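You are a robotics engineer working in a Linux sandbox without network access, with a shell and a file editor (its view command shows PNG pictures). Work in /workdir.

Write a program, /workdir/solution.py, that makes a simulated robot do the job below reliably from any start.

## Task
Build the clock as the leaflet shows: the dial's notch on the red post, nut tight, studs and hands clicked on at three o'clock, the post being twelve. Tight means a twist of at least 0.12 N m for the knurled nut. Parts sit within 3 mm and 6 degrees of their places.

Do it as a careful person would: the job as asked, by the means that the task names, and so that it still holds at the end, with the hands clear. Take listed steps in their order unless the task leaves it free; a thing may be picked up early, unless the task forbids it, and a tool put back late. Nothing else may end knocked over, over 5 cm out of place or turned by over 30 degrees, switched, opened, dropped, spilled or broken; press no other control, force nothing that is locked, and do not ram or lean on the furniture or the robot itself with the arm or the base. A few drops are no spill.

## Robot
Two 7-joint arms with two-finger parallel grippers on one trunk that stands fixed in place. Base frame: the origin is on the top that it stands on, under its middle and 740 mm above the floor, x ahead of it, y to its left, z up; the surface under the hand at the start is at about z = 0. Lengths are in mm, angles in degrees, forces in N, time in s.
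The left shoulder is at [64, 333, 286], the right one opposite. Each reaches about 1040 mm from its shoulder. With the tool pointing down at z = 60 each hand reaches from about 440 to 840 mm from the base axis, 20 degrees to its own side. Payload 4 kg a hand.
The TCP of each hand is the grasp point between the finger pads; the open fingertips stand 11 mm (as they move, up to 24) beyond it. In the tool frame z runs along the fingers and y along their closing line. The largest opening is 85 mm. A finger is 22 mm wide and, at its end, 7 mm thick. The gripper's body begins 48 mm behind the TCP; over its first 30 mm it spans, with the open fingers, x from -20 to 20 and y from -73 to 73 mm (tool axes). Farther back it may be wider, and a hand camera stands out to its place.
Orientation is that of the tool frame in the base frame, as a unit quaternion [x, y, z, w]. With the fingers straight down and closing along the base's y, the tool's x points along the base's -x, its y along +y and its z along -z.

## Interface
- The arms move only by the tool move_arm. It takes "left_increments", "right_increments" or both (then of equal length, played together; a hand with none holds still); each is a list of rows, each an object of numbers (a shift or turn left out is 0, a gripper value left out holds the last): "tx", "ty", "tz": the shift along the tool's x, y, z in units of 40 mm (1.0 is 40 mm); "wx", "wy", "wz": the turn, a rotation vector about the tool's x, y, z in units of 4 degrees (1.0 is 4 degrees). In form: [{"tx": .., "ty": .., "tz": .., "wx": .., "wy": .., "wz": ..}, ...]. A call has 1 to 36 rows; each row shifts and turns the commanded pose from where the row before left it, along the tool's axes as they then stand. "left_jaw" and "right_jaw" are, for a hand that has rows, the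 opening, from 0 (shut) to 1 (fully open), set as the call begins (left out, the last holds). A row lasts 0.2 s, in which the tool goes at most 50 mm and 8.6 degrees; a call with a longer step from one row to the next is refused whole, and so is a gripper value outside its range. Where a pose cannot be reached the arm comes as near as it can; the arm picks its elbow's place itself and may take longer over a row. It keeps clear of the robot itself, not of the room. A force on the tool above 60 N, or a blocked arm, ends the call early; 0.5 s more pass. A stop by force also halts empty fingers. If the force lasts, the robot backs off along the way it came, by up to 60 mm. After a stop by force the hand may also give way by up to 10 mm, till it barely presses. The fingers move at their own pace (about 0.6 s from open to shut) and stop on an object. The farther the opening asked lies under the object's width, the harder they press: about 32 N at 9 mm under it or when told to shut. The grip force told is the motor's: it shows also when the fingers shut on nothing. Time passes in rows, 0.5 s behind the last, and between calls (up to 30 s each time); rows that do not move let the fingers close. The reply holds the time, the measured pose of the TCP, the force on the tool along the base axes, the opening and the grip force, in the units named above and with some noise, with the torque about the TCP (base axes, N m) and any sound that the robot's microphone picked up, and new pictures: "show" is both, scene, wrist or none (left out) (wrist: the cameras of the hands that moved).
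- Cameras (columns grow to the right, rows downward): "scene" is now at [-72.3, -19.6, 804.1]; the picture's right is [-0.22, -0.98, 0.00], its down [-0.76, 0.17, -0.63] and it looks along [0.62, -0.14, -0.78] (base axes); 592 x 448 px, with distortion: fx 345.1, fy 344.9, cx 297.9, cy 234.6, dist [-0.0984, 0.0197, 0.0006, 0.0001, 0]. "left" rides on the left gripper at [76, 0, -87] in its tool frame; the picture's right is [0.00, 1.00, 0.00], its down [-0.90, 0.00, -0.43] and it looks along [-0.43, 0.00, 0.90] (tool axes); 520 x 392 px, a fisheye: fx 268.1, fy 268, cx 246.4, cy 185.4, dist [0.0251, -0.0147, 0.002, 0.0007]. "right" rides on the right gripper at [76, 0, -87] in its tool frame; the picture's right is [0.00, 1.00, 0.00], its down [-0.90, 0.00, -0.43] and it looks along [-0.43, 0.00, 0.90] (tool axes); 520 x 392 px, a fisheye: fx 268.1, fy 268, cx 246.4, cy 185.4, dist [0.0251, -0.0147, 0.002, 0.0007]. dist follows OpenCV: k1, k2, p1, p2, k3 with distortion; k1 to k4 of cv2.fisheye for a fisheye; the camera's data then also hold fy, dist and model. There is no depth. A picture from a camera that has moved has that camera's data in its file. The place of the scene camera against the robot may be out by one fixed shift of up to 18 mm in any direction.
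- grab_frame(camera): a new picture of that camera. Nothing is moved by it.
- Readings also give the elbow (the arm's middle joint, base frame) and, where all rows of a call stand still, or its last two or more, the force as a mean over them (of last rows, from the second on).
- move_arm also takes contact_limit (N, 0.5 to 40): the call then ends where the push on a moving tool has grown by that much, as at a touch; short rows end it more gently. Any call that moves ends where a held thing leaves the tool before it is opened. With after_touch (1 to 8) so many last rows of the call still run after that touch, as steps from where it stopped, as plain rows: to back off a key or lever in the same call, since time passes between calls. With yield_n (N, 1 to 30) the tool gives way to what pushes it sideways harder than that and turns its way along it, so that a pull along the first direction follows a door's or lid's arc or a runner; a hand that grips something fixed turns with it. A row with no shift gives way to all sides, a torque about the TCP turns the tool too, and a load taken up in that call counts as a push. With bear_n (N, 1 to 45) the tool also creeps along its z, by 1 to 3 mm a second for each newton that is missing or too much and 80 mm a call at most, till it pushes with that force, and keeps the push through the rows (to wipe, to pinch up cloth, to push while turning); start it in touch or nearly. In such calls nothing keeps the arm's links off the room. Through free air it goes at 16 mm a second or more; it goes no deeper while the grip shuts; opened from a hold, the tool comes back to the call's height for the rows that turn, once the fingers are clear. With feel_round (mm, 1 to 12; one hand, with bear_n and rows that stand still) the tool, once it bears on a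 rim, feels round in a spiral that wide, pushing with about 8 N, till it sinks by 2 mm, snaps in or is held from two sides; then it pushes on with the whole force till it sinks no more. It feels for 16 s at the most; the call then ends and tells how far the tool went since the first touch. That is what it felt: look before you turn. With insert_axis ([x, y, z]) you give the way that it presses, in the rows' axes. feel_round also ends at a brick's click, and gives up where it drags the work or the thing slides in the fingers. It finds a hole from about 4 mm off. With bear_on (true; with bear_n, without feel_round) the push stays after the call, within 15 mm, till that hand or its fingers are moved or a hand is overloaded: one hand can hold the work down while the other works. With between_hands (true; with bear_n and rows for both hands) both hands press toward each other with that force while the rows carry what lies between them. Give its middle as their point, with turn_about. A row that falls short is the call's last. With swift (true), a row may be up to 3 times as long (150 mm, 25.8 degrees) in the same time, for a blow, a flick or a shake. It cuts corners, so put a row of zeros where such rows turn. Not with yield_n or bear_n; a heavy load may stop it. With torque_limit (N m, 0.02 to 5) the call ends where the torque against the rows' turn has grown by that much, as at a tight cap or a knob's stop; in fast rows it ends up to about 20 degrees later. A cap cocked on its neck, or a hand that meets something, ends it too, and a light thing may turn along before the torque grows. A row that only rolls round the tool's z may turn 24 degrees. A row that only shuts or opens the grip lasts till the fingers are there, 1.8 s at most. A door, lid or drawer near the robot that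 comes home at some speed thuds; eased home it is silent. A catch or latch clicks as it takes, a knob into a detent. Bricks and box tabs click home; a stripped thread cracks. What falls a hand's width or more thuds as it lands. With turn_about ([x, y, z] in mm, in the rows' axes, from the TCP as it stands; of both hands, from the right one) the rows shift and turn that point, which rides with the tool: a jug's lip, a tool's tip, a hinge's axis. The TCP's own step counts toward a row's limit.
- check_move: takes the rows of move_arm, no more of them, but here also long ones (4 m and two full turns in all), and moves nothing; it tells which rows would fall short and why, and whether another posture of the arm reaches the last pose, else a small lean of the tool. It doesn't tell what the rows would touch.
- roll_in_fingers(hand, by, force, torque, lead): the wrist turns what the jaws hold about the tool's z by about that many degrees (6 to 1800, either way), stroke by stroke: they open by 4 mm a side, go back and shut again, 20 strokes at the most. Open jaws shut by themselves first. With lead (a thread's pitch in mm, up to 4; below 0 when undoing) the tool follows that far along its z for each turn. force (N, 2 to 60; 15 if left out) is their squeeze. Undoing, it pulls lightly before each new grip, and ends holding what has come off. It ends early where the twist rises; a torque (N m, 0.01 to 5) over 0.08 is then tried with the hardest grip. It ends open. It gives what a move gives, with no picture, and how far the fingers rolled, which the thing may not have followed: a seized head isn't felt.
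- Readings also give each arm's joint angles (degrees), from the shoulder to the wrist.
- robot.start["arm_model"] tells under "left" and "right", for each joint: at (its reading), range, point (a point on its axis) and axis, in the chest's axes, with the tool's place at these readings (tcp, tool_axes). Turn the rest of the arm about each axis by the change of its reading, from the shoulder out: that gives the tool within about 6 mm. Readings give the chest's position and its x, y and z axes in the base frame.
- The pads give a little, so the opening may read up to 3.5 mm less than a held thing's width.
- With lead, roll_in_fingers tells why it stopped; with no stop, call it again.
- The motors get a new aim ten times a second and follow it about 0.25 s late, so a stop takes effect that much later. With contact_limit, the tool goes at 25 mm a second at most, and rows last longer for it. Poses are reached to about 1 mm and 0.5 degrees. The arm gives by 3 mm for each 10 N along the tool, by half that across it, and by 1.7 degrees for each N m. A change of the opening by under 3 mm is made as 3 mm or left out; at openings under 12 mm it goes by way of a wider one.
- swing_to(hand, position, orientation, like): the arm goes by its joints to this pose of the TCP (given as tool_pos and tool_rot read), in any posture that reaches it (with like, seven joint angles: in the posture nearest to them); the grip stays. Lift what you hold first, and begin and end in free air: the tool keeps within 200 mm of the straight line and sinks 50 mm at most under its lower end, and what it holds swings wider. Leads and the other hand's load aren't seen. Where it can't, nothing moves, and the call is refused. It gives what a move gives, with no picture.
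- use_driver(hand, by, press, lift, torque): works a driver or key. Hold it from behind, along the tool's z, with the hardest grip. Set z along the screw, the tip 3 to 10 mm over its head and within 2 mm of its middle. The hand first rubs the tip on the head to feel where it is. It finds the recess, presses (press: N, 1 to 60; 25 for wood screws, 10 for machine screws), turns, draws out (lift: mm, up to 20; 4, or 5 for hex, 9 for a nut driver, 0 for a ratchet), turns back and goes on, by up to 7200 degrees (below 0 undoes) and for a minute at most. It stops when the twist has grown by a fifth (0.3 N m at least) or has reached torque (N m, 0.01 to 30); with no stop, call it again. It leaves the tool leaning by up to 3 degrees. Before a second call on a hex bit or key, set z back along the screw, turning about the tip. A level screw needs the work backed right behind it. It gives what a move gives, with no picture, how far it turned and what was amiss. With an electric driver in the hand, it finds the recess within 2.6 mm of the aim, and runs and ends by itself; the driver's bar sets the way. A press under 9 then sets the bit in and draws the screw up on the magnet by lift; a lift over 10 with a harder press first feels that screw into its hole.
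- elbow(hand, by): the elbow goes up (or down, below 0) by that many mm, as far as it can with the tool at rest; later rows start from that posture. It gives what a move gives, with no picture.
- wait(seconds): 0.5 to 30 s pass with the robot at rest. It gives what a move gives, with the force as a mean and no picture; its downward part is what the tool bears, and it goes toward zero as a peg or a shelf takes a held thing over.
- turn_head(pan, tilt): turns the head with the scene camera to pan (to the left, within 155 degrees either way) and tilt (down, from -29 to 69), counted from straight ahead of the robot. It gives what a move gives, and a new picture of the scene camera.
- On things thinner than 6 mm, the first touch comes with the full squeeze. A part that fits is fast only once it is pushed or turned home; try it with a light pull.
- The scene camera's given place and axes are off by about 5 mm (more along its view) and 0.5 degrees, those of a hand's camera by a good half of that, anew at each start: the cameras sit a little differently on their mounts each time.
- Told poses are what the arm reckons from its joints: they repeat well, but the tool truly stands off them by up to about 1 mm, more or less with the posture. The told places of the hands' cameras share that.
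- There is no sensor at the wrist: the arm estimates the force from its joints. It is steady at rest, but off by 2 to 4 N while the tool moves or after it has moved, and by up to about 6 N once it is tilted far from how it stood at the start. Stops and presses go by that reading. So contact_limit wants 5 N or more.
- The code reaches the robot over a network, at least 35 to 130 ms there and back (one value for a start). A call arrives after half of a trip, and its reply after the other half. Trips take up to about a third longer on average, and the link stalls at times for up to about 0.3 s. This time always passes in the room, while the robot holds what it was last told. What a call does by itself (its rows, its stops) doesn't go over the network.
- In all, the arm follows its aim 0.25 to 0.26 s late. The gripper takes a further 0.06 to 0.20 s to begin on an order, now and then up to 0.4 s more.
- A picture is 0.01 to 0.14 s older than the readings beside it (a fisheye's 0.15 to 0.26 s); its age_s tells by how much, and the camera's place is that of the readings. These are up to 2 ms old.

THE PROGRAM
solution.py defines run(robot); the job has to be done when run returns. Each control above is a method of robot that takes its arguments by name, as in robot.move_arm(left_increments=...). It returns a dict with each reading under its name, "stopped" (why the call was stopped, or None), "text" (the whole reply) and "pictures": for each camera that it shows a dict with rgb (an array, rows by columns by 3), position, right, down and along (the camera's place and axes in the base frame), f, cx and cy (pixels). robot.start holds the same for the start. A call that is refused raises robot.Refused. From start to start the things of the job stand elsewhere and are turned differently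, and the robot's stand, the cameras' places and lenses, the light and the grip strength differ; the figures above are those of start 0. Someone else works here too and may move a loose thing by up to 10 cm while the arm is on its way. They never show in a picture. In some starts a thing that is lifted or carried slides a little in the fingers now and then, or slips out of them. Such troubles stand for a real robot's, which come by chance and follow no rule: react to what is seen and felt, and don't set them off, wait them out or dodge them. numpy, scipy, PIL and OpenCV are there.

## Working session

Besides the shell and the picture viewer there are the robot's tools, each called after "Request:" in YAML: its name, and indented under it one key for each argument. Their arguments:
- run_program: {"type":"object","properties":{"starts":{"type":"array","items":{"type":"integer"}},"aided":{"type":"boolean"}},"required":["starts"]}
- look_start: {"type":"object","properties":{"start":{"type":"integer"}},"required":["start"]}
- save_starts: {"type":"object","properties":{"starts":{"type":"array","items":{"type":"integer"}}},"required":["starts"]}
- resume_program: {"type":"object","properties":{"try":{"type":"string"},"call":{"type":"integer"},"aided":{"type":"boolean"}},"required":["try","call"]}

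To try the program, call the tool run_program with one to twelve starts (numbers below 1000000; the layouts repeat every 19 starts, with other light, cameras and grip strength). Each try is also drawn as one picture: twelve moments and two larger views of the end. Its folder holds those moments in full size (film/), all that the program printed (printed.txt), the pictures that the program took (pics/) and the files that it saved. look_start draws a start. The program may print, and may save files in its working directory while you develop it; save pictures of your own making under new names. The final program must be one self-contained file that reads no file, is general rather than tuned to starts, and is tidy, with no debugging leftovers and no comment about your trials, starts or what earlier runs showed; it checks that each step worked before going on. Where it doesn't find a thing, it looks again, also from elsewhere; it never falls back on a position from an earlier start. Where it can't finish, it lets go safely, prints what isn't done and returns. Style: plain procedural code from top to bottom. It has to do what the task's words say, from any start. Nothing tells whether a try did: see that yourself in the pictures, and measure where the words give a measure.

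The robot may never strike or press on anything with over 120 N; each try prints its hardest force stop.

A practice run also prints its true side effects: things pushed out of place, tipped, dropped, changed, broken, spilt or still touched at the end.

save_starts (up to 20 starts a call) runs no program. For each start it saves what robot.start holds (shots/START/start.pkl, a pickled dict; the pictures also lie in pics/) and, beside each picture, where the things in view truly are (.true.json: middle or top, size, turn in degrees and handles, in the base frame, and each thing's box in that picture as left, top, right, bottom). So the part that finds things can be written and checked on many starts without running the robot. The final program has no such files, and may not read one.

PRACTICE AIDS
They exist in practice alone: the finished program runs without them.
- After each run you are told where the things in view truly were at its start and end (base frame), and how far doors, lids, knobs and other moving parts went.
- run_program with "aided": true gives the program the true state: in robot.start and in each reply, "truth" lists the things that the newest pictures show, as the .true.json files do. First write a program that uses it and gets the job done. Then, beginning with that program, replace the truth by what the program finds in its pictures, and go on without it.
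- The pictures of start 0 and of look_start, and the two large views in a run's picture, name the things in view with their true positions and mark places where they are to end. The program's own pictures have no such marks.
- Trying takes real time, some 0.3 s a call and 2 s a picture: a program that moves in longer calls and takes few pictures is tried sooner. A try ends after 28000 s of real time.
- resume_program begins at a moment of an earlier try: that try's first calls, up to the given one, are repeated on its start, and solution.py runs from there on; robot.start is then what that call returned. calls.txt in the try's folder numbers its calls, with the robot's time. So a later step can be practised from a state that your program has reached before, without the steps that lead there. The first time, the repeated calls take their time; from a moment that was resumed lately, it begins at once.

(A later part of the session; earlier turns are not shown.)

Request:
run_program:
  starts: [195,196,197,198,199,200,201,202,203,204,205,212]

```text
start 195: the program ran to its end; ended at 743 s after 408 calls; force stops 0; side effects: none; picture: runs/074_start195/film.png
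truly, at the start (base frame, mm): clock jig middle [653.0, -436.0, 38.0], turned -129.0 degrees; clock movement middle [719.0, -251.0, 30.0], turned 122.0 degrees; rubber washer middle [592.0, -178.0, 17.0], turned 135.0 degrees; poured dial middle [843.0, -592.0, 39.0], turned 100.0 degrees; brass washer middle [557.0, -143.0, 17.0], turned 135.0 degrees; knurled nut middle [614.0, -288.0, 10.0], turned -87.0 degrees; hour stud middle [511.0, -259.0, 13.0], turned 140.0 degrees; hour stud middle [622.0, -150.0, 13.0], turned 108.0 degrees; hour stud middle [486.0, -225.0, 13.0], turned -39.0 degrees; hour stud middle [527.0, -118.0, 13.0], turned 17.0 degrees; hour hand middle [513.0, -315.0, 21.0], turned 135.0 degrees; minute hand middle [467.0, -347.0, 21.0], turned 45.0 degrees; leaflet middle [514.0, -680.0, 133.0], turned 138.0 degrees
truly, at the end (base frame, mm): clock jig middle [653.0, -436.0, 38.0], turned -129.0 degrees; clock movement middle [648.0, -432.0, 60.0], turned 51.0 degrees; rubber washer middle [649.0, -432.0, 54.0], turned 27.0 degrees; poured dial middle [649.0, -432.0, 58.0], turned -129.0 degrees; brass washer middle [649.0, -432.0, 62.0], turned -3.0 degrees; knurled nut middle [648.0, -432.0, 66.0], turned -122.0 degrees; hour stud middle [692.0, -378.0, 62.0], turned -28.0 degrees; hour stud middle [702.0, -475.0, 62.0], turned -162.0 degrees; hour stud middle [605.0, -485.0, 62.0], turned -28.0 degrees; hour stud middle [595.0, -388.0, 62.0], turned -23.0 degrees; hour hand middle [640.0, -444.0, 74.0], turned -127.0 degrees; minute hand middle [667.0, -447.0, 81.0], turned -129.0 degrees; clock work board middle [700.0, -417.0, 18.0], turned 135.0 degrees; leaflet middle [514.0, -680.0, 133.0], turned 138.0 degrees
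The clock is built.

start 196: the program ran to its end; ended at 808 s after 464 calls; force stops 0; side effects: none; picture: runs/074_start196/film.png
truly, at the start (base frame, mm): clock jig middle [639.0, -385.0, 38.0], turned 135.0 degrees; clock movement middle [621.0, -164.0, 30.0], turned -171.0 degrees; rubber washer middle [549.0, -127.0, 17.0], turned 135.0 degrees; poured dial middle [803.0, -538.0, 39.0], turned 100.0 degrees; brass washer middle [513.0, -92.0, 17.0], turned 135.0 degrees; knurled nut middle [522.0, -245.0, 10.0], turned -86.0 degrees; hour stud middle [535.0, -188.0, 13.0], turned 91.0 degrees; hour stud middle [424.0, -190.0, 13.0], turned -129.0 degrees; hour stud middle [520.0, -153.0, 13.0], turned 124.0 degrees; hour stud middle [398.0, -114.0, 13.0], turned -101.0 degrees; hour hand middle [470.0, -264.0, 21.0], turned 135.0 degrees; minute hand middle [425.0, -297.0, 21.0], turned 45.0 degrees; leaflet middle [399.0, -553.0, 133.0], turned 135.0 degrees; clock work board middle [658.0, -365.0, 18.0], turned 135.0 degrees
truly, at the end (base frame, mm): clock jig middle [639.0, -385.0, 38.0], turned 135.0 degrees; clock movement middle [642.0, -381.0, 60.0], turned 45.0 degrees; rubber washer middle [642.0, -380.0, 54.0], turned 20.0 degrees; poured dial middle [643.0, -381.0, 58.0], turned 135.0 degrees; brass washer middle [642.0, -381.0, 62.0], turned -4.0 degrees; knurled nut middle [642.0, -381.0, 66.0], turned -152.0 degrees; hour stud middle [594.0, -332.0, 62.0], turned 8.0 degrees; hour stud middle [691.0, -332.0, 62.0], turned 46.0 degrees; hour stud middle [594.0, -430.0, 62.0], turned 106.0 degrees; hour stud middle [692.0, -429.0, 62.0], turned -30.0 degrees; hour hand middle [632.0, -371.0, 74.0], turned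 136.0 degrees; minute hand middle [625.0, -398.0, 81.0], turned 135.0 degrees; clock work board middle [659.0, -365.0, 18.0], turned 135.0 degrees; leaflet middle [399.0, -553.0, 133.0], turned 135.0 degrees
The clock is built.

start 197: the program ran to its end; ended at 729 s after 426 calls; force stops 0; side effects: none; picture: runs/074_start197/film.png
truly, at the start (base frame, mm): clock jig middle [707.0, -456.0, 38.0], turned 134.0 degrees; clock movement middle [423.0, -214.0, 30.0], turned 50.0 degrees; rubber washer middle [623.0, -195.0, 17.0], turned 134.0 degrees; poured dial middle [868.0, -613.0, 39.0], turned 99.0 degrees; brass washer middle [589.0, -160.0, 17.0], turned 134.0 degrees; knurled nut middle [713.0, -301.0, 10.0], turned -158.0 degrees; hour stud middle [593.0, -272.0, 19.0], turned -46.0 degrees; hour stud middle [614.0, -151.0, 13.0], turned 163.0 degrees; hour stud middle [535.0, -247.0, 13.0], turned -64.0 degrees; hour stud middle [539.0, -105.0, 13.0], turned -38.0 degrees; hour hand middle [542.0, -331.0, 21.0], turned 134.0 degrees; minute hand middle [496.0, -363.0, 21.0], turned 44.0 degrees; leaflet middle [483.0, -652.0, 133.0], turned 140.0 degrees
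truly, at the end (base frame, mm): clock jig middle [707.0, -456.0, 38.0], turned 134.0 degrees; clock movement middle [711.0, -451.0, 60.0], turned -136.0 degrees; rubber washer middle [711.0, -451.0, 54.0], turned 21.0 degrees; poured dial middle [711.0, -450.0, 58.0], turned 135.0 degrees; brass washer middle [711.0, -451.0, 62.0], turned 175.0 degrees; knurled nut middle [711.0, -451.0, 66.0], turned 153.0 degrees; hour stud middle [662.0, -402.0, 62.0], turned -130.0 degrees; hour stud middle [760.0, -499.0, 62.0], turned 68.0 degrees; hour stud middle [662.0, -499.0, 62.0], turned -58.0 degrees; hour stud middle [760.0, -402.0, 62.0], turned -55.0 degrees; hour hand middle [701.0, -441.0, 74.0], turned 135.0 degrees; minute hand middle [694.0, -468.0, 81.0], turned 134.0 degrees; clock work board middle [728.0, -436.0, 18.0], turned 134.0 degrees; leaflet middle [483.0, -652.0, 133.0], turned 140.0 degrees
The clock is built.

start 198: the program ran to its end; ended at 739 s after 433 calls; force stops 0; side effects: none; picture: runs/074_start198/film.png
truly, at the start (base frame, mm): clock jig middle [680.0, -437.0, 38.0], turned 135.0 degrees; clock movement middle [393.0, -257.0, 30.0], turned 7.0 degrees; rubber washer middle [592.0, -178.0, 17.0], turned 135.0 degrees; poured dial middle [843.0, -592.0, 39.0], turned 100.0 degrees; brass washer middle [557.0, -143.0, 17.0], turned 135.0 degrees; knurled nut middle [614.0, -317.0, 10.0], turned -79.0 degrees; hour stud middle [652.0, -203.0, 13.0], turned -4.0 degrees; hour stud middle [530.0, -164.0, 13.0], turned 90.0 degrees; hour stud middle [494.0, -115.0, 13.0], turned 152.0 degrees; hour hand middle [513.0, -315.0, 21.0], turned 135.0 degrees; minute hand middle [467.0, -347.0, 21.0],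 turned 45.0 degrees; leaflet middle [509.0, -630.0, 133.0], turned 136.0 degrees
truly, at the end (base frame, mm): clock jig middle [680.0, -437.0, 38.0], turned 135.0 degrees; clock movement middle [684.0, -433.0, 60.0], turned -135.0 degrees; rubber washer middle [684.0, -433.0, 54.0], turned 21.0 degrees; poured dial middle [684.0, -433.0, 58.0], turned 135.0 degrees; brass washer middle [684.0, -433.0, 62.0], turned -23.0 degrees; knurled nut middle [684.0, -433.0, 66.0], turned -127.0 degrees; hour stud middle [635.0, -482.0, 62.0], turned -1.0 degrees; hour stud middle [733.0, -385.0, 62.0], turned -96.0 degrees; hour stud middle [733.0, -482.0, 62.0], turned 169.0 degrees; hour stud middle [636.0, -384.0, 62.0], turned 56.0 degrees; hour hand middle [674.0, -422.0, 74.0], turned 134.0 degrees; minute hand middle [667.0, -449.0, 81.0], turned 135.0 degrees; clock work board middle [700.0, -417.0, 18.0], turned 135.0 degrees; leaflet middle [509.0, -630.0, 133.0], turned 136.0 degrees
The clock is built.

start 199: the program ran to its end; ended at 868 s after 501 calls; force stops 0; side effects: none; picture: runs/074_start199/film.png
truly, at the start (base frame, mm): clock jig middle [680.0, -437.0, 38.0], turned 135.0 degrees; clock movement middle [705.0, -234.0, 30.0], turned -15.0 degrees; rubber washer middle [592.0, -178.0, 17.0], turned 135.0 degrees; poured dial middle [843.0, -592.0, 39.0], turned 100.0 degrees; brass washer middle [557.0, -143.0, 17.0], turned 135.0 degrees; knurled nut middle [622.0, -337.0, 10.0], turned -9.0 degrees; hour stud middle [557.0, -280.0, 13.0], turned -157.0 degrees; hour stud middle [518.0, -266.0, 13.0], turned -77.0 degrees; hour stud middle [535.0, -186.0, 13.0], turned 73.0 degrees; hour stud middle [467.0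, -95.0, 7.0], turned 85.0 degrees; hour hand middle [513.0, -315.0, 21.0], turned 135.0 degrees; minute hand middle [467.0, -347.0, 21.0], turned 45.0 degrees; leaflet middle [496.0, -629.0, 133.0], turned 133.0 degrees; clock work board middle [700.0, -417.0, 18.0], turned 135.0 degrees
truly, at the end (base frame, mm): clock jig middle [680.0, -437.0, 38.0], turned 135.0 degrees; clock movement middle [683.0, -433.0, 60.0], turned 136.0 degrees; rubber washer middle [683.0, -433.0, 54.0], turned 24.0 degrees; poured dial middle [683.0, -433.0, 58.0], turned 135.0 degrees; brass washer middle [683.0, -433.0, 62.0], turned -15.0 degrees; knurled nut middle [683.0, -433.0, 66.0], turned 7.0 degrees; hour stud middle [733.0, -482.0, 62.0], turned -81.0 degrees; hour stud middle [635.0, -482.0, 62.0], turned 37.0 degrees; hour stud middle [732.0, -384.0, 62.0], turned -112.0 degrees; hour stud middle [634.0, -385.0, 62.0], turned -11.0 degrees; hour hand middle [673.0, -422.0, 74.0], turned 135.0 degrees; minute hand middle [667.0, -450.0, 81.0], turned 137.0 degrees; clock work board middle [700.0, -417.0, 18.0], turned 135.0 degrees; leaflet middle [496.0, -629.0, 133.0], turned 133.0 degrees
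The clock is built.

start 200: the program ran to its end; ended at 738 s after 410 calls; force stops 0; side effects: none; picture: runs/074_start200/film.png
truly, at the start (base frame, mm): clock jig middle [604.0, -354.0, 38.0], turned 135.0 degrees; clock movement middle [336.0, -86.0, 30.0], turned 33.0 degrees; rubber washer middle [515.0, -96.0, 17.0], turned 135.0 degrees; poured dial middle [768.0, -508.0, 39.0], turned 100.0 degrees; brass washer middle [480.0, -61.0, 17.0], turned 135.0 degrees; knurled nut middle [520.0, -280.0, 10.0], turned 27.0 degrees; hour stud middle [505.0, -135.0, 13.0], turned -108.0 degrees; hour stud middle [421.0, -164.0, 13.0], turned -153.0 degrees; hour stud middle [497.0, -60.0, 13.0], turned -43.0 degrees; hour stud middle [453.0, -75.0, 13.0], turned 38.0 degrees; hour hand middle [437.0, -233.0, 21.0], turned 135.0 degrees; minute hand middle [391.0, -265.0, 21.0], turned 45.0 degrees; leaflet middle [375.0, -531.0, 133.0], turned 131.0 degrees; clock work board middle [624.0, -334.0, 18.0], turned 135.0 degrees
truly, at the end (base frame, mm): clock jig middle [605.0, -354.0, 38.0], turned 135.0 degrees; clock movement middle [609.0, -350.0, 60.0], turned -135.0 degrees; rubber washer middle [608.0, -351.0, 54.0], turned 17.0 degrees; poured dial middle [609.0, -351.0, 58.0], turned 135.0 degrees; brass washer middle [609.0, -350.0, 62.0], turned -7.0 degrees; knurled nut middle [609.0, -350.0, 66.0], turned 45.0 degrees; hour stud middle [658.0, -400.0, 62.0], turned -12.0 degrees; hour stud middle [560.0, -399.0, 62.0], turned -147.0 degrees; hour stud middle [658.0, -302.0, 62.0], turned 128.0 degrees; hour stud middle [560.0, -302.0, 62.0], turned -57.0 degrees; hour hand middle [599.0, -340.0, 74.0], turned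 135.0 degrees; minute hand middle [592.0, -368.0, 81.0], turned 137.0 degrees; clock work board middle [624.0, -334.0, 18.0], turned 135.0 degrees; leaflet middle [375.0, -531.0, 133.0], turned 131.0 degrees
The clock is built.

start 201: the program ran to its end; ended at 772 s after 445 calls; force stops 0; side effects: none; picture: runs/074_start201/film.png
truly, at the start (base frame, mm): clock jig middle [666.0, -414.0, 38.0], turned 135.0 degrees; clock movement middle [790.0, -312.0, 30.0], turned 176.0 degrees; rubber washer middle [581.0, -155.0, 17.0], turned 135.0 degrees; poured dial middle [828.0, -570.0, 39.0], turned 100.0 degrees; brass washer middle [546.0, -119.0, 17.0], turned 135.0 degrees; knurled nut middle [562.0, -262.0, 10.0], turned -60.0 degrees; hour stud middle [533.0, -269.0, 13.0], turned -50.0 degrees; hour stud middle [503.0, -237.0, 13.0], turned -11.0 degrees; hour stud middle [520.0, -125.0, 13.0], turned 20.0 degrees; hour stud middle [456.0, -209.0, 13.0], turned -128.0 degrees; hour hand middle [500.0, -291.0, 21.0], turned 135.0 degrees; minute hand middle [454.0, -323.0, 21.0], turned 45.0 degrees; leaflet middle [502.0, -636.0, 133.0], turned 130.0 degrees; clock work board middle [687.0, -394.0, 18.0], turned 135.0 degrees
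truly, at the end (base frame, mm): clock jig middle [666.0, -414.0, 38.0], turned 135.0 degrees; clock movement middle [671.0, -410.0, 60.0], turned -46.0 degrees; rubber washer middle [671.0, -410.0, 54.0], turned 13.0 degrees; poured dial middle [671.0, -410.0, 58.0], turned 134.0 degrees; brass washer middle [671.0, -410.0, 62.0], turned -8.0 degrees; knurled nut middle [671.0, -410.0, 66.0], turned -41.0 degrees; hour stud middle [719.0, -459.0, 62.0], turned 45.0 degrees; hour stud middle [621.0, -458.0, 62.0], turned -122.0 degrees; hour stud middle [623.0, -361.0, 62.0], turned -77.0 degrees; hour stud middle [720.0, -362.0, 62.0], turned 47.0 degrees; hour hand middle [660.0, -400.0, 74.0], turned 134.0 degrees; minute hand middle [654.0, -427.0, 81.0], turned 136.0 degrees; clock work board middle [687.0, -394.0, 18.0], turned 135.0 degrees; leaflet middle [502.0, -636.0, 133.0], turned 130.0 degrees
The clock is built.

start 202: the program ran to its end; ended at 904 s after 497 calls; force stops 0; side effects: none; picture: runs/074_start202/film.png
truly, at the start (base frame, mm): clock jig middle [613.0, -420.0, 38.0], turned 130.0 degrees; clock movement middle [661.0, -199.0, 30.0], turned -163.0 degrees; rubber washer middle [557.0, -143.0, 17.0], turned 135.0 degrees; poured dial middle [808.0, -557.0, 39.0], turned 100.0 degrees; brass washer middle [521.0, -108.0, 17.0], turned 135.0 degrees; knurled nut middle [555.0, -310.0, 10.0], turned 174.0 degrees; hour stud middle [440.0, -184.0, 13.0], turned -147.0 degrees; hour stud middle [518.0, -125.0, 12.0], turned 158.0 degrees; hour stud middle [397.0, -132.0, 13.0], turned 93.0 degrees; hour hand middle [477.0, -280.0, 21.0], turned 135.0 degrees; minute hand middle [432.0, -312.0, 21.0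], turned 45.0 degrees; leaflet middle [461.0, -617.0, 133.0], turned 141.0 degrees
truly, at the end (base frame, mm): clock jig middle [614.0, -420.0, 38.0], turned 130.0 degrees; clock movement middle [618.0, -416.0, 60.0], turned 40.0 degrees; rubber washer middle [618.0, -415.0, 54.0], turned 10.0 degrees; poured dial middle [618.0, -415.0, 58.0], turned 131.0 degrees; brass washer middle [617.0, -416.0, 62.0], turned 1.0 degrees; knurled nut middle [618.0, -416.0, 66.0], turned -176.0 degrees; hour stud middle [566.0, -461.0, 62.0], turned -56.0 degrees; hour stud middle [663.0, -467.0, 62.0], turned 95.0 degrees; hour stud middle [572.0, -363.0, 62.0], turned -151.0 degrees; hour stud middle [670.0, -370.0, 62.0], turned -106.0 degrees; hour hand middle [608.0, -405.0, 74.0], turned 131.0 degrees; minute hand middle [599.0, -431.0, 81.0], turned 130.0 degrees; clock work board middle [665.0, -382.0, 18.0], turned 135.0 degrees; leaflet middle [461.0, -617.0, 133.0], turned 141.0 degrees
The clock is built.

start 203: the program ran to its end; ended at 742 s after 426 calls; force stops 0; side effects: none; picture: runs/074_start203/film.png
truly, at the start (base frame, mm): clock jig middle [609.0, -366.0, 38.0], turned 135.0 degrees; clock movement middle [543.0, -199.0, 30.0], turned 139.0 degrees; rubber washer middle [522.0, -108.0, 17.0], turned 135.0 degrees; poured dial middle [773.0, -521.0, 39.0], turned 100.0 degrees; brass washer middle [486.0, -72.0, 17.0], turned 135.0 degrees; knurled nut middle [492.0, -269.0, 10.0], turned -97.0 degrees; hour stud middle [445.0, -201.0, 13.0], turned -114.0 degrees; hour stud middle [467.0, -159.0, 19.0], turned -45.0 degrees; hour stud middle [429.0, -173.0, 13.0], turned 94.0 degrees; hour stud middle [338.0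, -82.0, 7.0], turned 145.0 degrees; hour hand middle [442.0, -244.0, 21.0], turned 135.0 degrees; minute hand middle [396.0, -277.0, 21.0], turned 45.0 degrees; leaflet middle [378.0, -527.0, 133.0], turned 128.0 degrees; clock work board middle [629.0, -346.0, 18.0], turned 135.0 degrees
truly, at the end (base frame, mm): clock jig middle [610.0, -366.0, 38.0], turned 135.0 degrees; clock movement middle [613.0, -363.0, 60.0], turned -45.0 degrees; rubber washer middle [613.0, -363.0, 54.0], turned 21.0 degrees; poured dial middle [613.0, -363.0, 58.0], turned 135.0 degrees; brass washer middle [613.0, -363.0, 62.0], turned -7.0 degrees; knurled nut middle [613.0, -363.0, 66.0], turned -145.0 degrees; hour stud middle [662.0, -412.0, 62.0], turned -16.0 degrees; hour stud middle [662.0, -314.0, 62.0], turned 142.0 degrees; hour stud middle [564.0, -412.0, 62.0], turned 99.0 degrees; hour stud middle [564.0, -314.0, 62.0], turned 38.0 degrees; hour hand middle [603.0, -352.0, 74.0], turned 135.0 degrees; minute hand middle [596.0, -379.0, 81.0], turned 135.0 degrees; clock work board middle [630.0, -346.0, 18.0], turned 135.0 degrees; leaflet middle [378.0, -527.0, 133.0], turned 128.0 degrees
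The clock is built.

start 204: the program ran to its end; ended at 773 s after 422 calls; force stops 0; side effects: none; picture: runs/074_start204/film.png
truly, at the start (base frame, mm): clock jig middle [726.0, -394.0, 38.0], turned -46.0 degrees; clock movement middle [377.0, -269.0, 30.0], turned 80.0 degrees; rubber washer middle [592.0, -178.0, 17.0], turned 135.0 degrees; poured dial middle [843.0, -592.0, 39.0], turned 100.0 degrees; brass washer middle [557.0, -143.0, 17.0], turned 135.0 degrees; knurled nut middle [575.0, -319.0, 10.0], turned -28.0 degrees; hour stud middle [607.0, -242.0, 13.0], turned -14.0 degrees; hour stud middle [481.0, -213.0, 13.0], turned 24.0 degrees; hour stud middle [521.0, -167.0, 13.0], turned -43.0 degrees; hour stud middle [436.0, -174.0, 13.0], turned -73.0 degrees; hour hand middle [513.0, -315.0, 21.0], turned 135.0 degrees; minute hand middle [467.0, -347.0, 21.0], turned 45.0 degrees; leaflet middle [441.0, -559.0, 133.0], turned 133.0 degrees; clock work board middle [700.0, -417.0, 18.0], turned 135.0 degrees
truly, at the end (base frame, mm): clock jig middle [727.0, -393.0, 38.0], turned -46.0 degrees; clock movement middle [722.0, -398.0, 60.0], turned 44.0 degrees; rubber washer middle [722.0, -398.0, 54.0], turned 21.0 degrees; poured dial middle [722.0, -398.0, 58.0], turned -46.0 degrees; brass washer middle [722.0, -398.0, 62.0], turned -25.0 degrees; knurled nut middle [722.0, -398.0, 66.0], turned -90.0 degrees; hour stud middle [674.0, -348.0, 62.0], turned -101.0 degrees; hour stud middle [672.0, -445.0, 62.0], turned 17.0 degrees; hour stud middle [770.0, -447.0, 62.0], turned -140.0 degrees; hour stud middle [772.0, -350.0, 62.0], turned -79.0 degrees; hour hand middle [732.0, -409.0, 74.0], turned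 -45.0 degrees; minute hand middle [740.0, -382.0, 81.0], turned -47.0 degrees; clock work board middle [700.0, -417.0, 18.0], turned 135.0 degrees; leaflet middle [441.0, -559.0, 133.0], turned 133.0 degrees
The clock is built.

start 205: the program ran to its end; ended at 952 s after 556 calls; force stops 0; side effects: none; picture: runs/074_start205/film.png
truly, at the start (base frame, mm): clock jig middle [550.0, -377.0, 38.0], turned 44.0 degrees; clock movement middle [600.0, -150.0, 30.0], turned 115.0 degrees; rubber washer middle [521.0, -108.0, 17.0], turned 135.0 degrees; poured dial middle [773.0, -521.0, 39.0], turned 100.0 degrees; brass washer middle [486.0, -72.0, 17.0], turned 135.0 degrees; knurled nut middle [491.0, -259.0, 10.0], turned 66.0 degrees; hour stud middle [520.0, -166.0, 13.0], turned -153.0 degrees; hour stud middle [474.0, -122.0, 13.0], turned 58.0 degrees; hour stud middle [439.0, -168.0, 13.0], turned 31.0 degrees; hour stud middle [460.0, -59.0, 13.0], turned 149.0 degrees; hour hand middle [442.0, -245.0, 21.0], turned 135.0 degrees; minute hand middle [396.0, -277.0, 21.0], turned 45.0 degrees; leaflet middle [382.0, -506.0, 133.0], turned 132.0 degrees; clock work board middle [629.0, -346.0, 18.0], turned 135.0 degrees
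truly, at the end (base frame, mm): clock jig middle [550.0, -377.0, 38.0], turned 44.0 degrees; clock movement middle [553.0, -381.0, 60.0], turned -137.0 degrees; rubber washer middle [554.0, -381.0, 54.0], turned 23.0 degrees; poured dial middle [553.0, -382.0, 58.0], turned 43.0 degrees; brass washer middle [554.0, -381.0, 62.0], turned -24.0 degrees; knurled nut middle [553.0, -381.0, 66.0], turned 67.0 degrees; hour stud middle [503.0, -429.0, 62.0], turned -147.0 degrees; hour stud middle [506.0, -331.0, 62.0], turned -37.0 degrees; hour stud middle [603.0, -334.0, 62.0], turned -58.0 degrees; hour stud middle [600.0, -432.0, 62.0], turned -121.0 degrees; hour hand middle [564.0, -371.0, 74.0], turned 45.0 degrees; minute hand middle [537.0, -363.0, 81.0], turned 42.0 degrees; clock work board middle [629.0, -346.0, 18.0], turned 135.0 degrees; leaflet middle [382.0, -506.0, 133.0], turned 132.0 degrees
The clock is built.

start 212: the simulator could not run this start; take another
```

View /workdir/runs/074_start205/film.png

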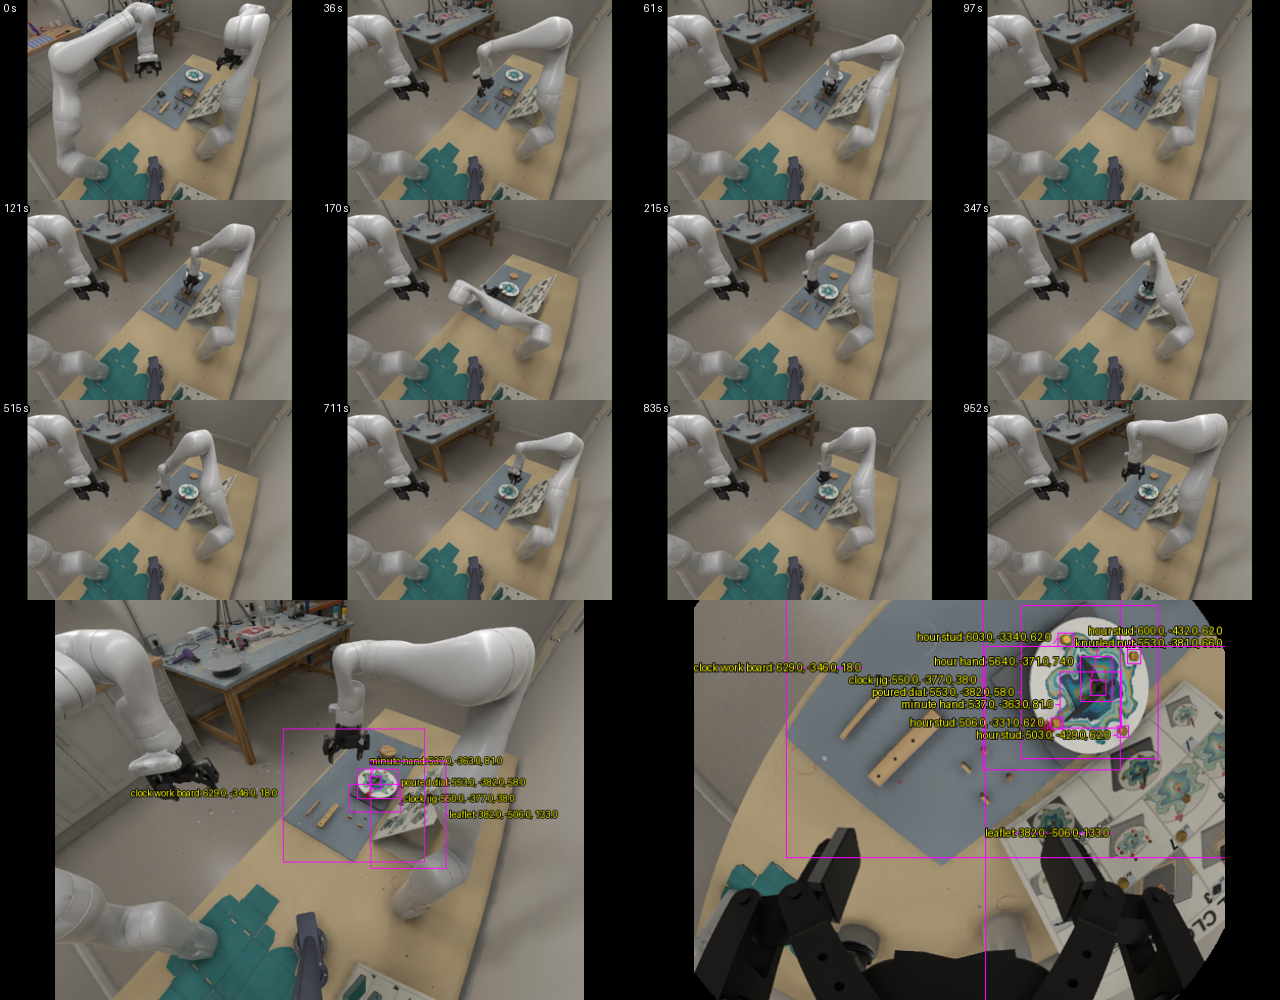

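```bash
cd /workdir; grep -h "roll_in_fingers" runs/073_start18[3-6]/log.txt | cut -c1-420; cat src/b_fit.py
```

```text
   [196] t341 roll_in_fingers{hand: right, by: 1800, force: 20, torque: 0.18, lead: 0.75} p[616.8, -415.1, 88.4] e[-2.2 -0.5 -3.2] F[-1.0, 1.8, 2.3] g22.8/0.1  {'fingers rolled': 910.0, 'strokes': 6}
   [203] t414 roll_in_fingers{hand: right, by: 1800, force: 20, torque: 0.18, lead: 0.75} p[618.8, -414.9, 88.3] e[ 1.1 -0.5 -2.8] F[-1.2, 0.6, 2.7] g24.1/0.1  {'fingers rolled': 910.0, 'strokes': 6}
   [210] t457 roll_in_fingers{hand: right, by: 1800, force: 20, torque: 0.18, lead: 0.75} p[617.3, -415.4, 90.4] e[-1.8 -0.7 -1. ] F[-0.3, 0.6, -0.3] g24.1/0.1 the twist at the wrist rose to the torque asked for {'fingers rolled': 346.0, 'strokes': 4}
   [195] t335 roll_in_fingers{hand: right, by: 1800, force: 20, torque: 0.18, lead: 0.75} p[612.8, -362.6, 89.2] e[-1.6 -0.1 -1.7] F[0.3, 1.8, -0.4] g24.1/0.1  {'fingers rolled': 920.0, 'strokes': 6}
   [202] t409 roll_in_fingers{hand: right, by: 1800, force: 20, torque: 0.18, lead: 0.75} p[613.8, -362.6, 88.4] e[ 1.   0.5 -2.8] F[0.5, 1.3, -0.8] g24.8/0.0  {'fingers rolled': 910.0, 'strokes': 6}
   [209] t450 roll_in_fingers{hand: right, by: 1800, force: 20, torque: 0.18, lead: 0.75} p[613.4, -362.5, 89.7] e[ 0.  0. -1.] F[0.6, 1.7, -0.6] g24.1/0.0 the twist at the wrist rose to the torque asked for {'fingers rolled': 332.0, 'strokes': 4}
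   [204] t357 roll_in_fingers{hand: right, by: 1800, force: 20, torque: 0.18, lead: 0.75} p[721.2, -398.0, 88.6] e[-0.2 -0.6 -2.1] F[-0.3, 0.4, -0.6] g24.0/0.0  {'fingers rolled': 900.0, 'strokes': 6}
   [211] t430 roll_in_fingers{hand: right, by: 1800, force: 20, torque: 0.18, lead: 0.75} p[721.2, -397.8, 89.4] e[-0.1 -1.9 -1.8] F[-0.2, 1.8, 0.6] g24.0/0.1  {'fingers rolled': 890.0, 'strokes': 6}
   [218] t480 roll_in_fingers{hand: right, by: 1800, force: 20, torque: 0.18, lead: 0.75} p[721.1, -397.5, 89.4] e[ 0.3 -0.6 -1.9] F[-1.4, 0.6, 0.9] g24.0/0.1 the twist at the wrist rose to the torque asked for {'fingers rolled': 363.0, 'strokes': 5}
   [194] t342 roll_in_fingers{hand: right, by: 1800, force: 20, torque: 0.18, lead: 0.75} p[553.7, -381.0, 89.2] e[ 0.1 -1.9 -1.7] F[-0.4, 1.5, -1.4] g25.0/0.1  {'fingers rolled': 920.0, 'strokes': 6}
   [201] t416 roll_in_fingers{hand: right, by: 1800, force: 20, torque: 0.18, lead: 0.75} p[553.0, -381.1, 88.7] e[-0.3 -2.1 -2.5] F[0.5, 1.3, -0.6] g22.7/0.2  {'fingers rolled': 920.0, 'strokes': 6}
   [208] t466 roll_in_fingers{hand: right, by: 1800, force: 20, torque: 0.18, lead: 0.75} p[552.6, -381.3, 90.3] e[-0.7 -1.2 -0.7] F[0.1, 1.2, 1.5] g25.0/0.1 the twist at the wrist rose to the torque asked for {'fingers rolled': 350.0, 'strokes': 5}
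def brightness(view):
    return np.sqrt(view["image"].mean(2) / 255)


def darkness(view):
    return -brightness(view)


def red_light(view):
    return view["image"][..., 0] / 255


def yellowness(view):
    return view["image"] @ [1, 1, -2] / (view["image"].sum(2) + 30)


def brassiness(view):
    """Yellowness with the wood toned down."""
    return 2 * np.clip(yellowness(view), 0, 0.5) ** 2


def gleam(view):
    """High on the well lit top of a brass part, low on its wall."""
    return view["image"] @ [0.5, 0.5, -1] / np.sqrt(255 * np.median(view["image"]) + 1)


def warmth(view):
    """Red over blue, as a logarithm: high on wood and brass, low on the blue board."""
    return np.log((view["image"][..., 0] + 8) / (view["image"][..., 2] + 8))


def woodiness(view):
    return np.clip(warmth(view), -0.3, 0.5)


def redness(view):
    return np.log((view["image"][..., 0] + 8) / (view["image"][..., 1] + 8))


# ---------------------------------------------------------------- fitting outlines to pictures
# An outline has a row for each edge point: x, y, z, the outward direction, and the wall's depth below it.

def ring(radius, z, wall=0.0, middle=(0.0, 0.0), count=28):
    """A round edge; a radius below zero makes it the edge of a hole."""
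    angles = np.arange(count) * 360 / count
    out = np.c_[np.cos(np.radians(angles)), np.sin(np.radians(angles))]
    return np.c_[middle + radius * out, np.full(count, z), angles, np.full(count, wall)]


def path(corners, z, wall=0.0, spacing=4.0):
    """Straight edges through these corners, with the thing on their left."""
    rows = []
    for a, b in zip(np.array(corners[:-1], float), np.array(corners[1:], float)):
        count = max(int(apart(a, b) / spacing), 1)
        rows += [[*(a + (b - a) * (i + 1) / (count + 1)), z, angle_of(b - a) - 90, wall] for i in range(count)]
    return np.array(rows)


def box(half_x, half_y, z, wall=0.0, spacing=4.0):
    return path([(half_x, -half_y), (half_x, half_y), (-half_x, half_y), (-half_x, -half_y), (half_x, -half_y)],
                z, wall, spacing)


def draw(view, outline, place):
    """The pixels of an outline at a place, and the outward direction at each of them.

    A wall that faces the camera shows its foot. Two more values in the place tilt the thing about its own x and y."""
    rotation = turn(UP * place[3]) if len(place) == 4 else turn(UP * place[3]) @ turn([*place[4:6], 0])
    angles = np.radians(outline[:, 3])
    out = np.c_[np.cos(angles), np.sin(angles), 0 * angles] @ rotation.T
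    points = outline[:, :3] @ rotation.T + place[:3]
    facing = np.sum((camera_pose(view)[0] - points) * out, 1) > 0
    points = points - np.outer(facing * outline[:, 4], rotation[:, 2])
    pixels = project(view, points)
    along = project(view, points + 0.1 * np.cross(rotation[:, 2], out)) - pixels
    return pixels, np.c_[-along[:, 1], along[:, 0]] / np.linalg.norm(along, axis=1, keepdims=True)


def contrast(view, image, outline, place):
    """How much higher the image is just inside an outline than just outside it."""
    pixels, out = draw(view, outline, place)
    seen = sample(view["free"].astype(np.float32), pixels) > 0.5
    fall = sample(image, pixels - 1.5 * out) - sample(image, pixels + 1.5 * out)
    return np.sum(fall[seen]) / max(np.sum(seen), len(seen) / 2)


def find_edges(view, image, pixels, out, width):
    """Where the image falls most steeply across an outline: the pixels, the fall, and which ones are in sight."""
    steps = np.arange(-width - 1, width + 1.01, 0.25)
    grid = pixels[:, None] + out[:, None] * steps[:, None]
    values = sample(image, grid)
    fall = values[:, :-6] - values[:, 6:]
    rows, best = np.arange(len(pixels)), np.clip(fall.argmax(1), 1, fall.shape[1] - 2)
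    a, b, c = fall[rows, best - 1], fall[rows, best], fall[rows, best + 1]
    offset = steps[3 + best] + 0.125 * np.clip((a - c) / np.minimum(a - 2 * b + c, -1e-9), -2, 2)
    seen = sample(view["free"].astype(np.float32), grid[:, ::4]).min(1) > 0.5
    return pixels + out * offset[:, None], np.where((b >= a) & (b >= c), b, 0.0), seen


def fit(views, layer, drawing, start, spread, widths, least=0.02):
    """The values for which drawing(view, values) lies on the edges of the views' layer, and the share that does.

    spread says how far each value may be from its start; widths are the pixels searched in each round."""
    values, spread = np.array(start, float), np.array(spread, float)
    images, free, share = [layer(view) for view in views], np.flatnonzero(spread), 0.0
    for width in widths:
        drawn = [drawing(view, values) for view in views]
        found = [find_edges(view, image, *lines, width) for view, image, lines in zip(views, images, drawn)]
        pixels, out = (np.concatenate(part) for part in zip(*drawn))
        edges, fall, seen = (np.concatenate(part) for part in zip(*found))
        slopes = []
        for index in free:
            moved = values + 0.01 * (np.arange(len(values)) == index)
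            change = np.concatenate([drawing(view, moved)[0] for view in views]) - pixels
            slopes.append(np.clip(np.sum(change * out, 1) / 0.01, -30, 30))
        slopes, miss, good = np.array(slopes).T, np.sum((edges - pixels) * out, 1), seen & (fall > least)
        step = np.zeros(len(free))
        for _ in range(5):
            weight = good / np.hypot(1, (miss - slopes @ step) / (0.3 * width)) / 0.6
            step = np.linalg.lstsq(np.r_[slopes * weight[:, None], np.diag(1 / spread[free])],
                                   np.r_[miss * weight, ((start - values) / np.maximum(spread, 1e-9))[free]], rcond=None)[0]
        values[free] += step
        share = np.sum(good & (np.abs(miss - slopes @ step) < 0.7)) / max(np.sum(seen), 0.25 * len(seen))
    return values, float(share)


def fit_place(views, layer, outline, place, spread, widths=(4, 3, 2, 1.5), least=0.02):
    return fit(views, layer, lambda view, values: draw(view, outline, values), place, spread, widths, least)
```

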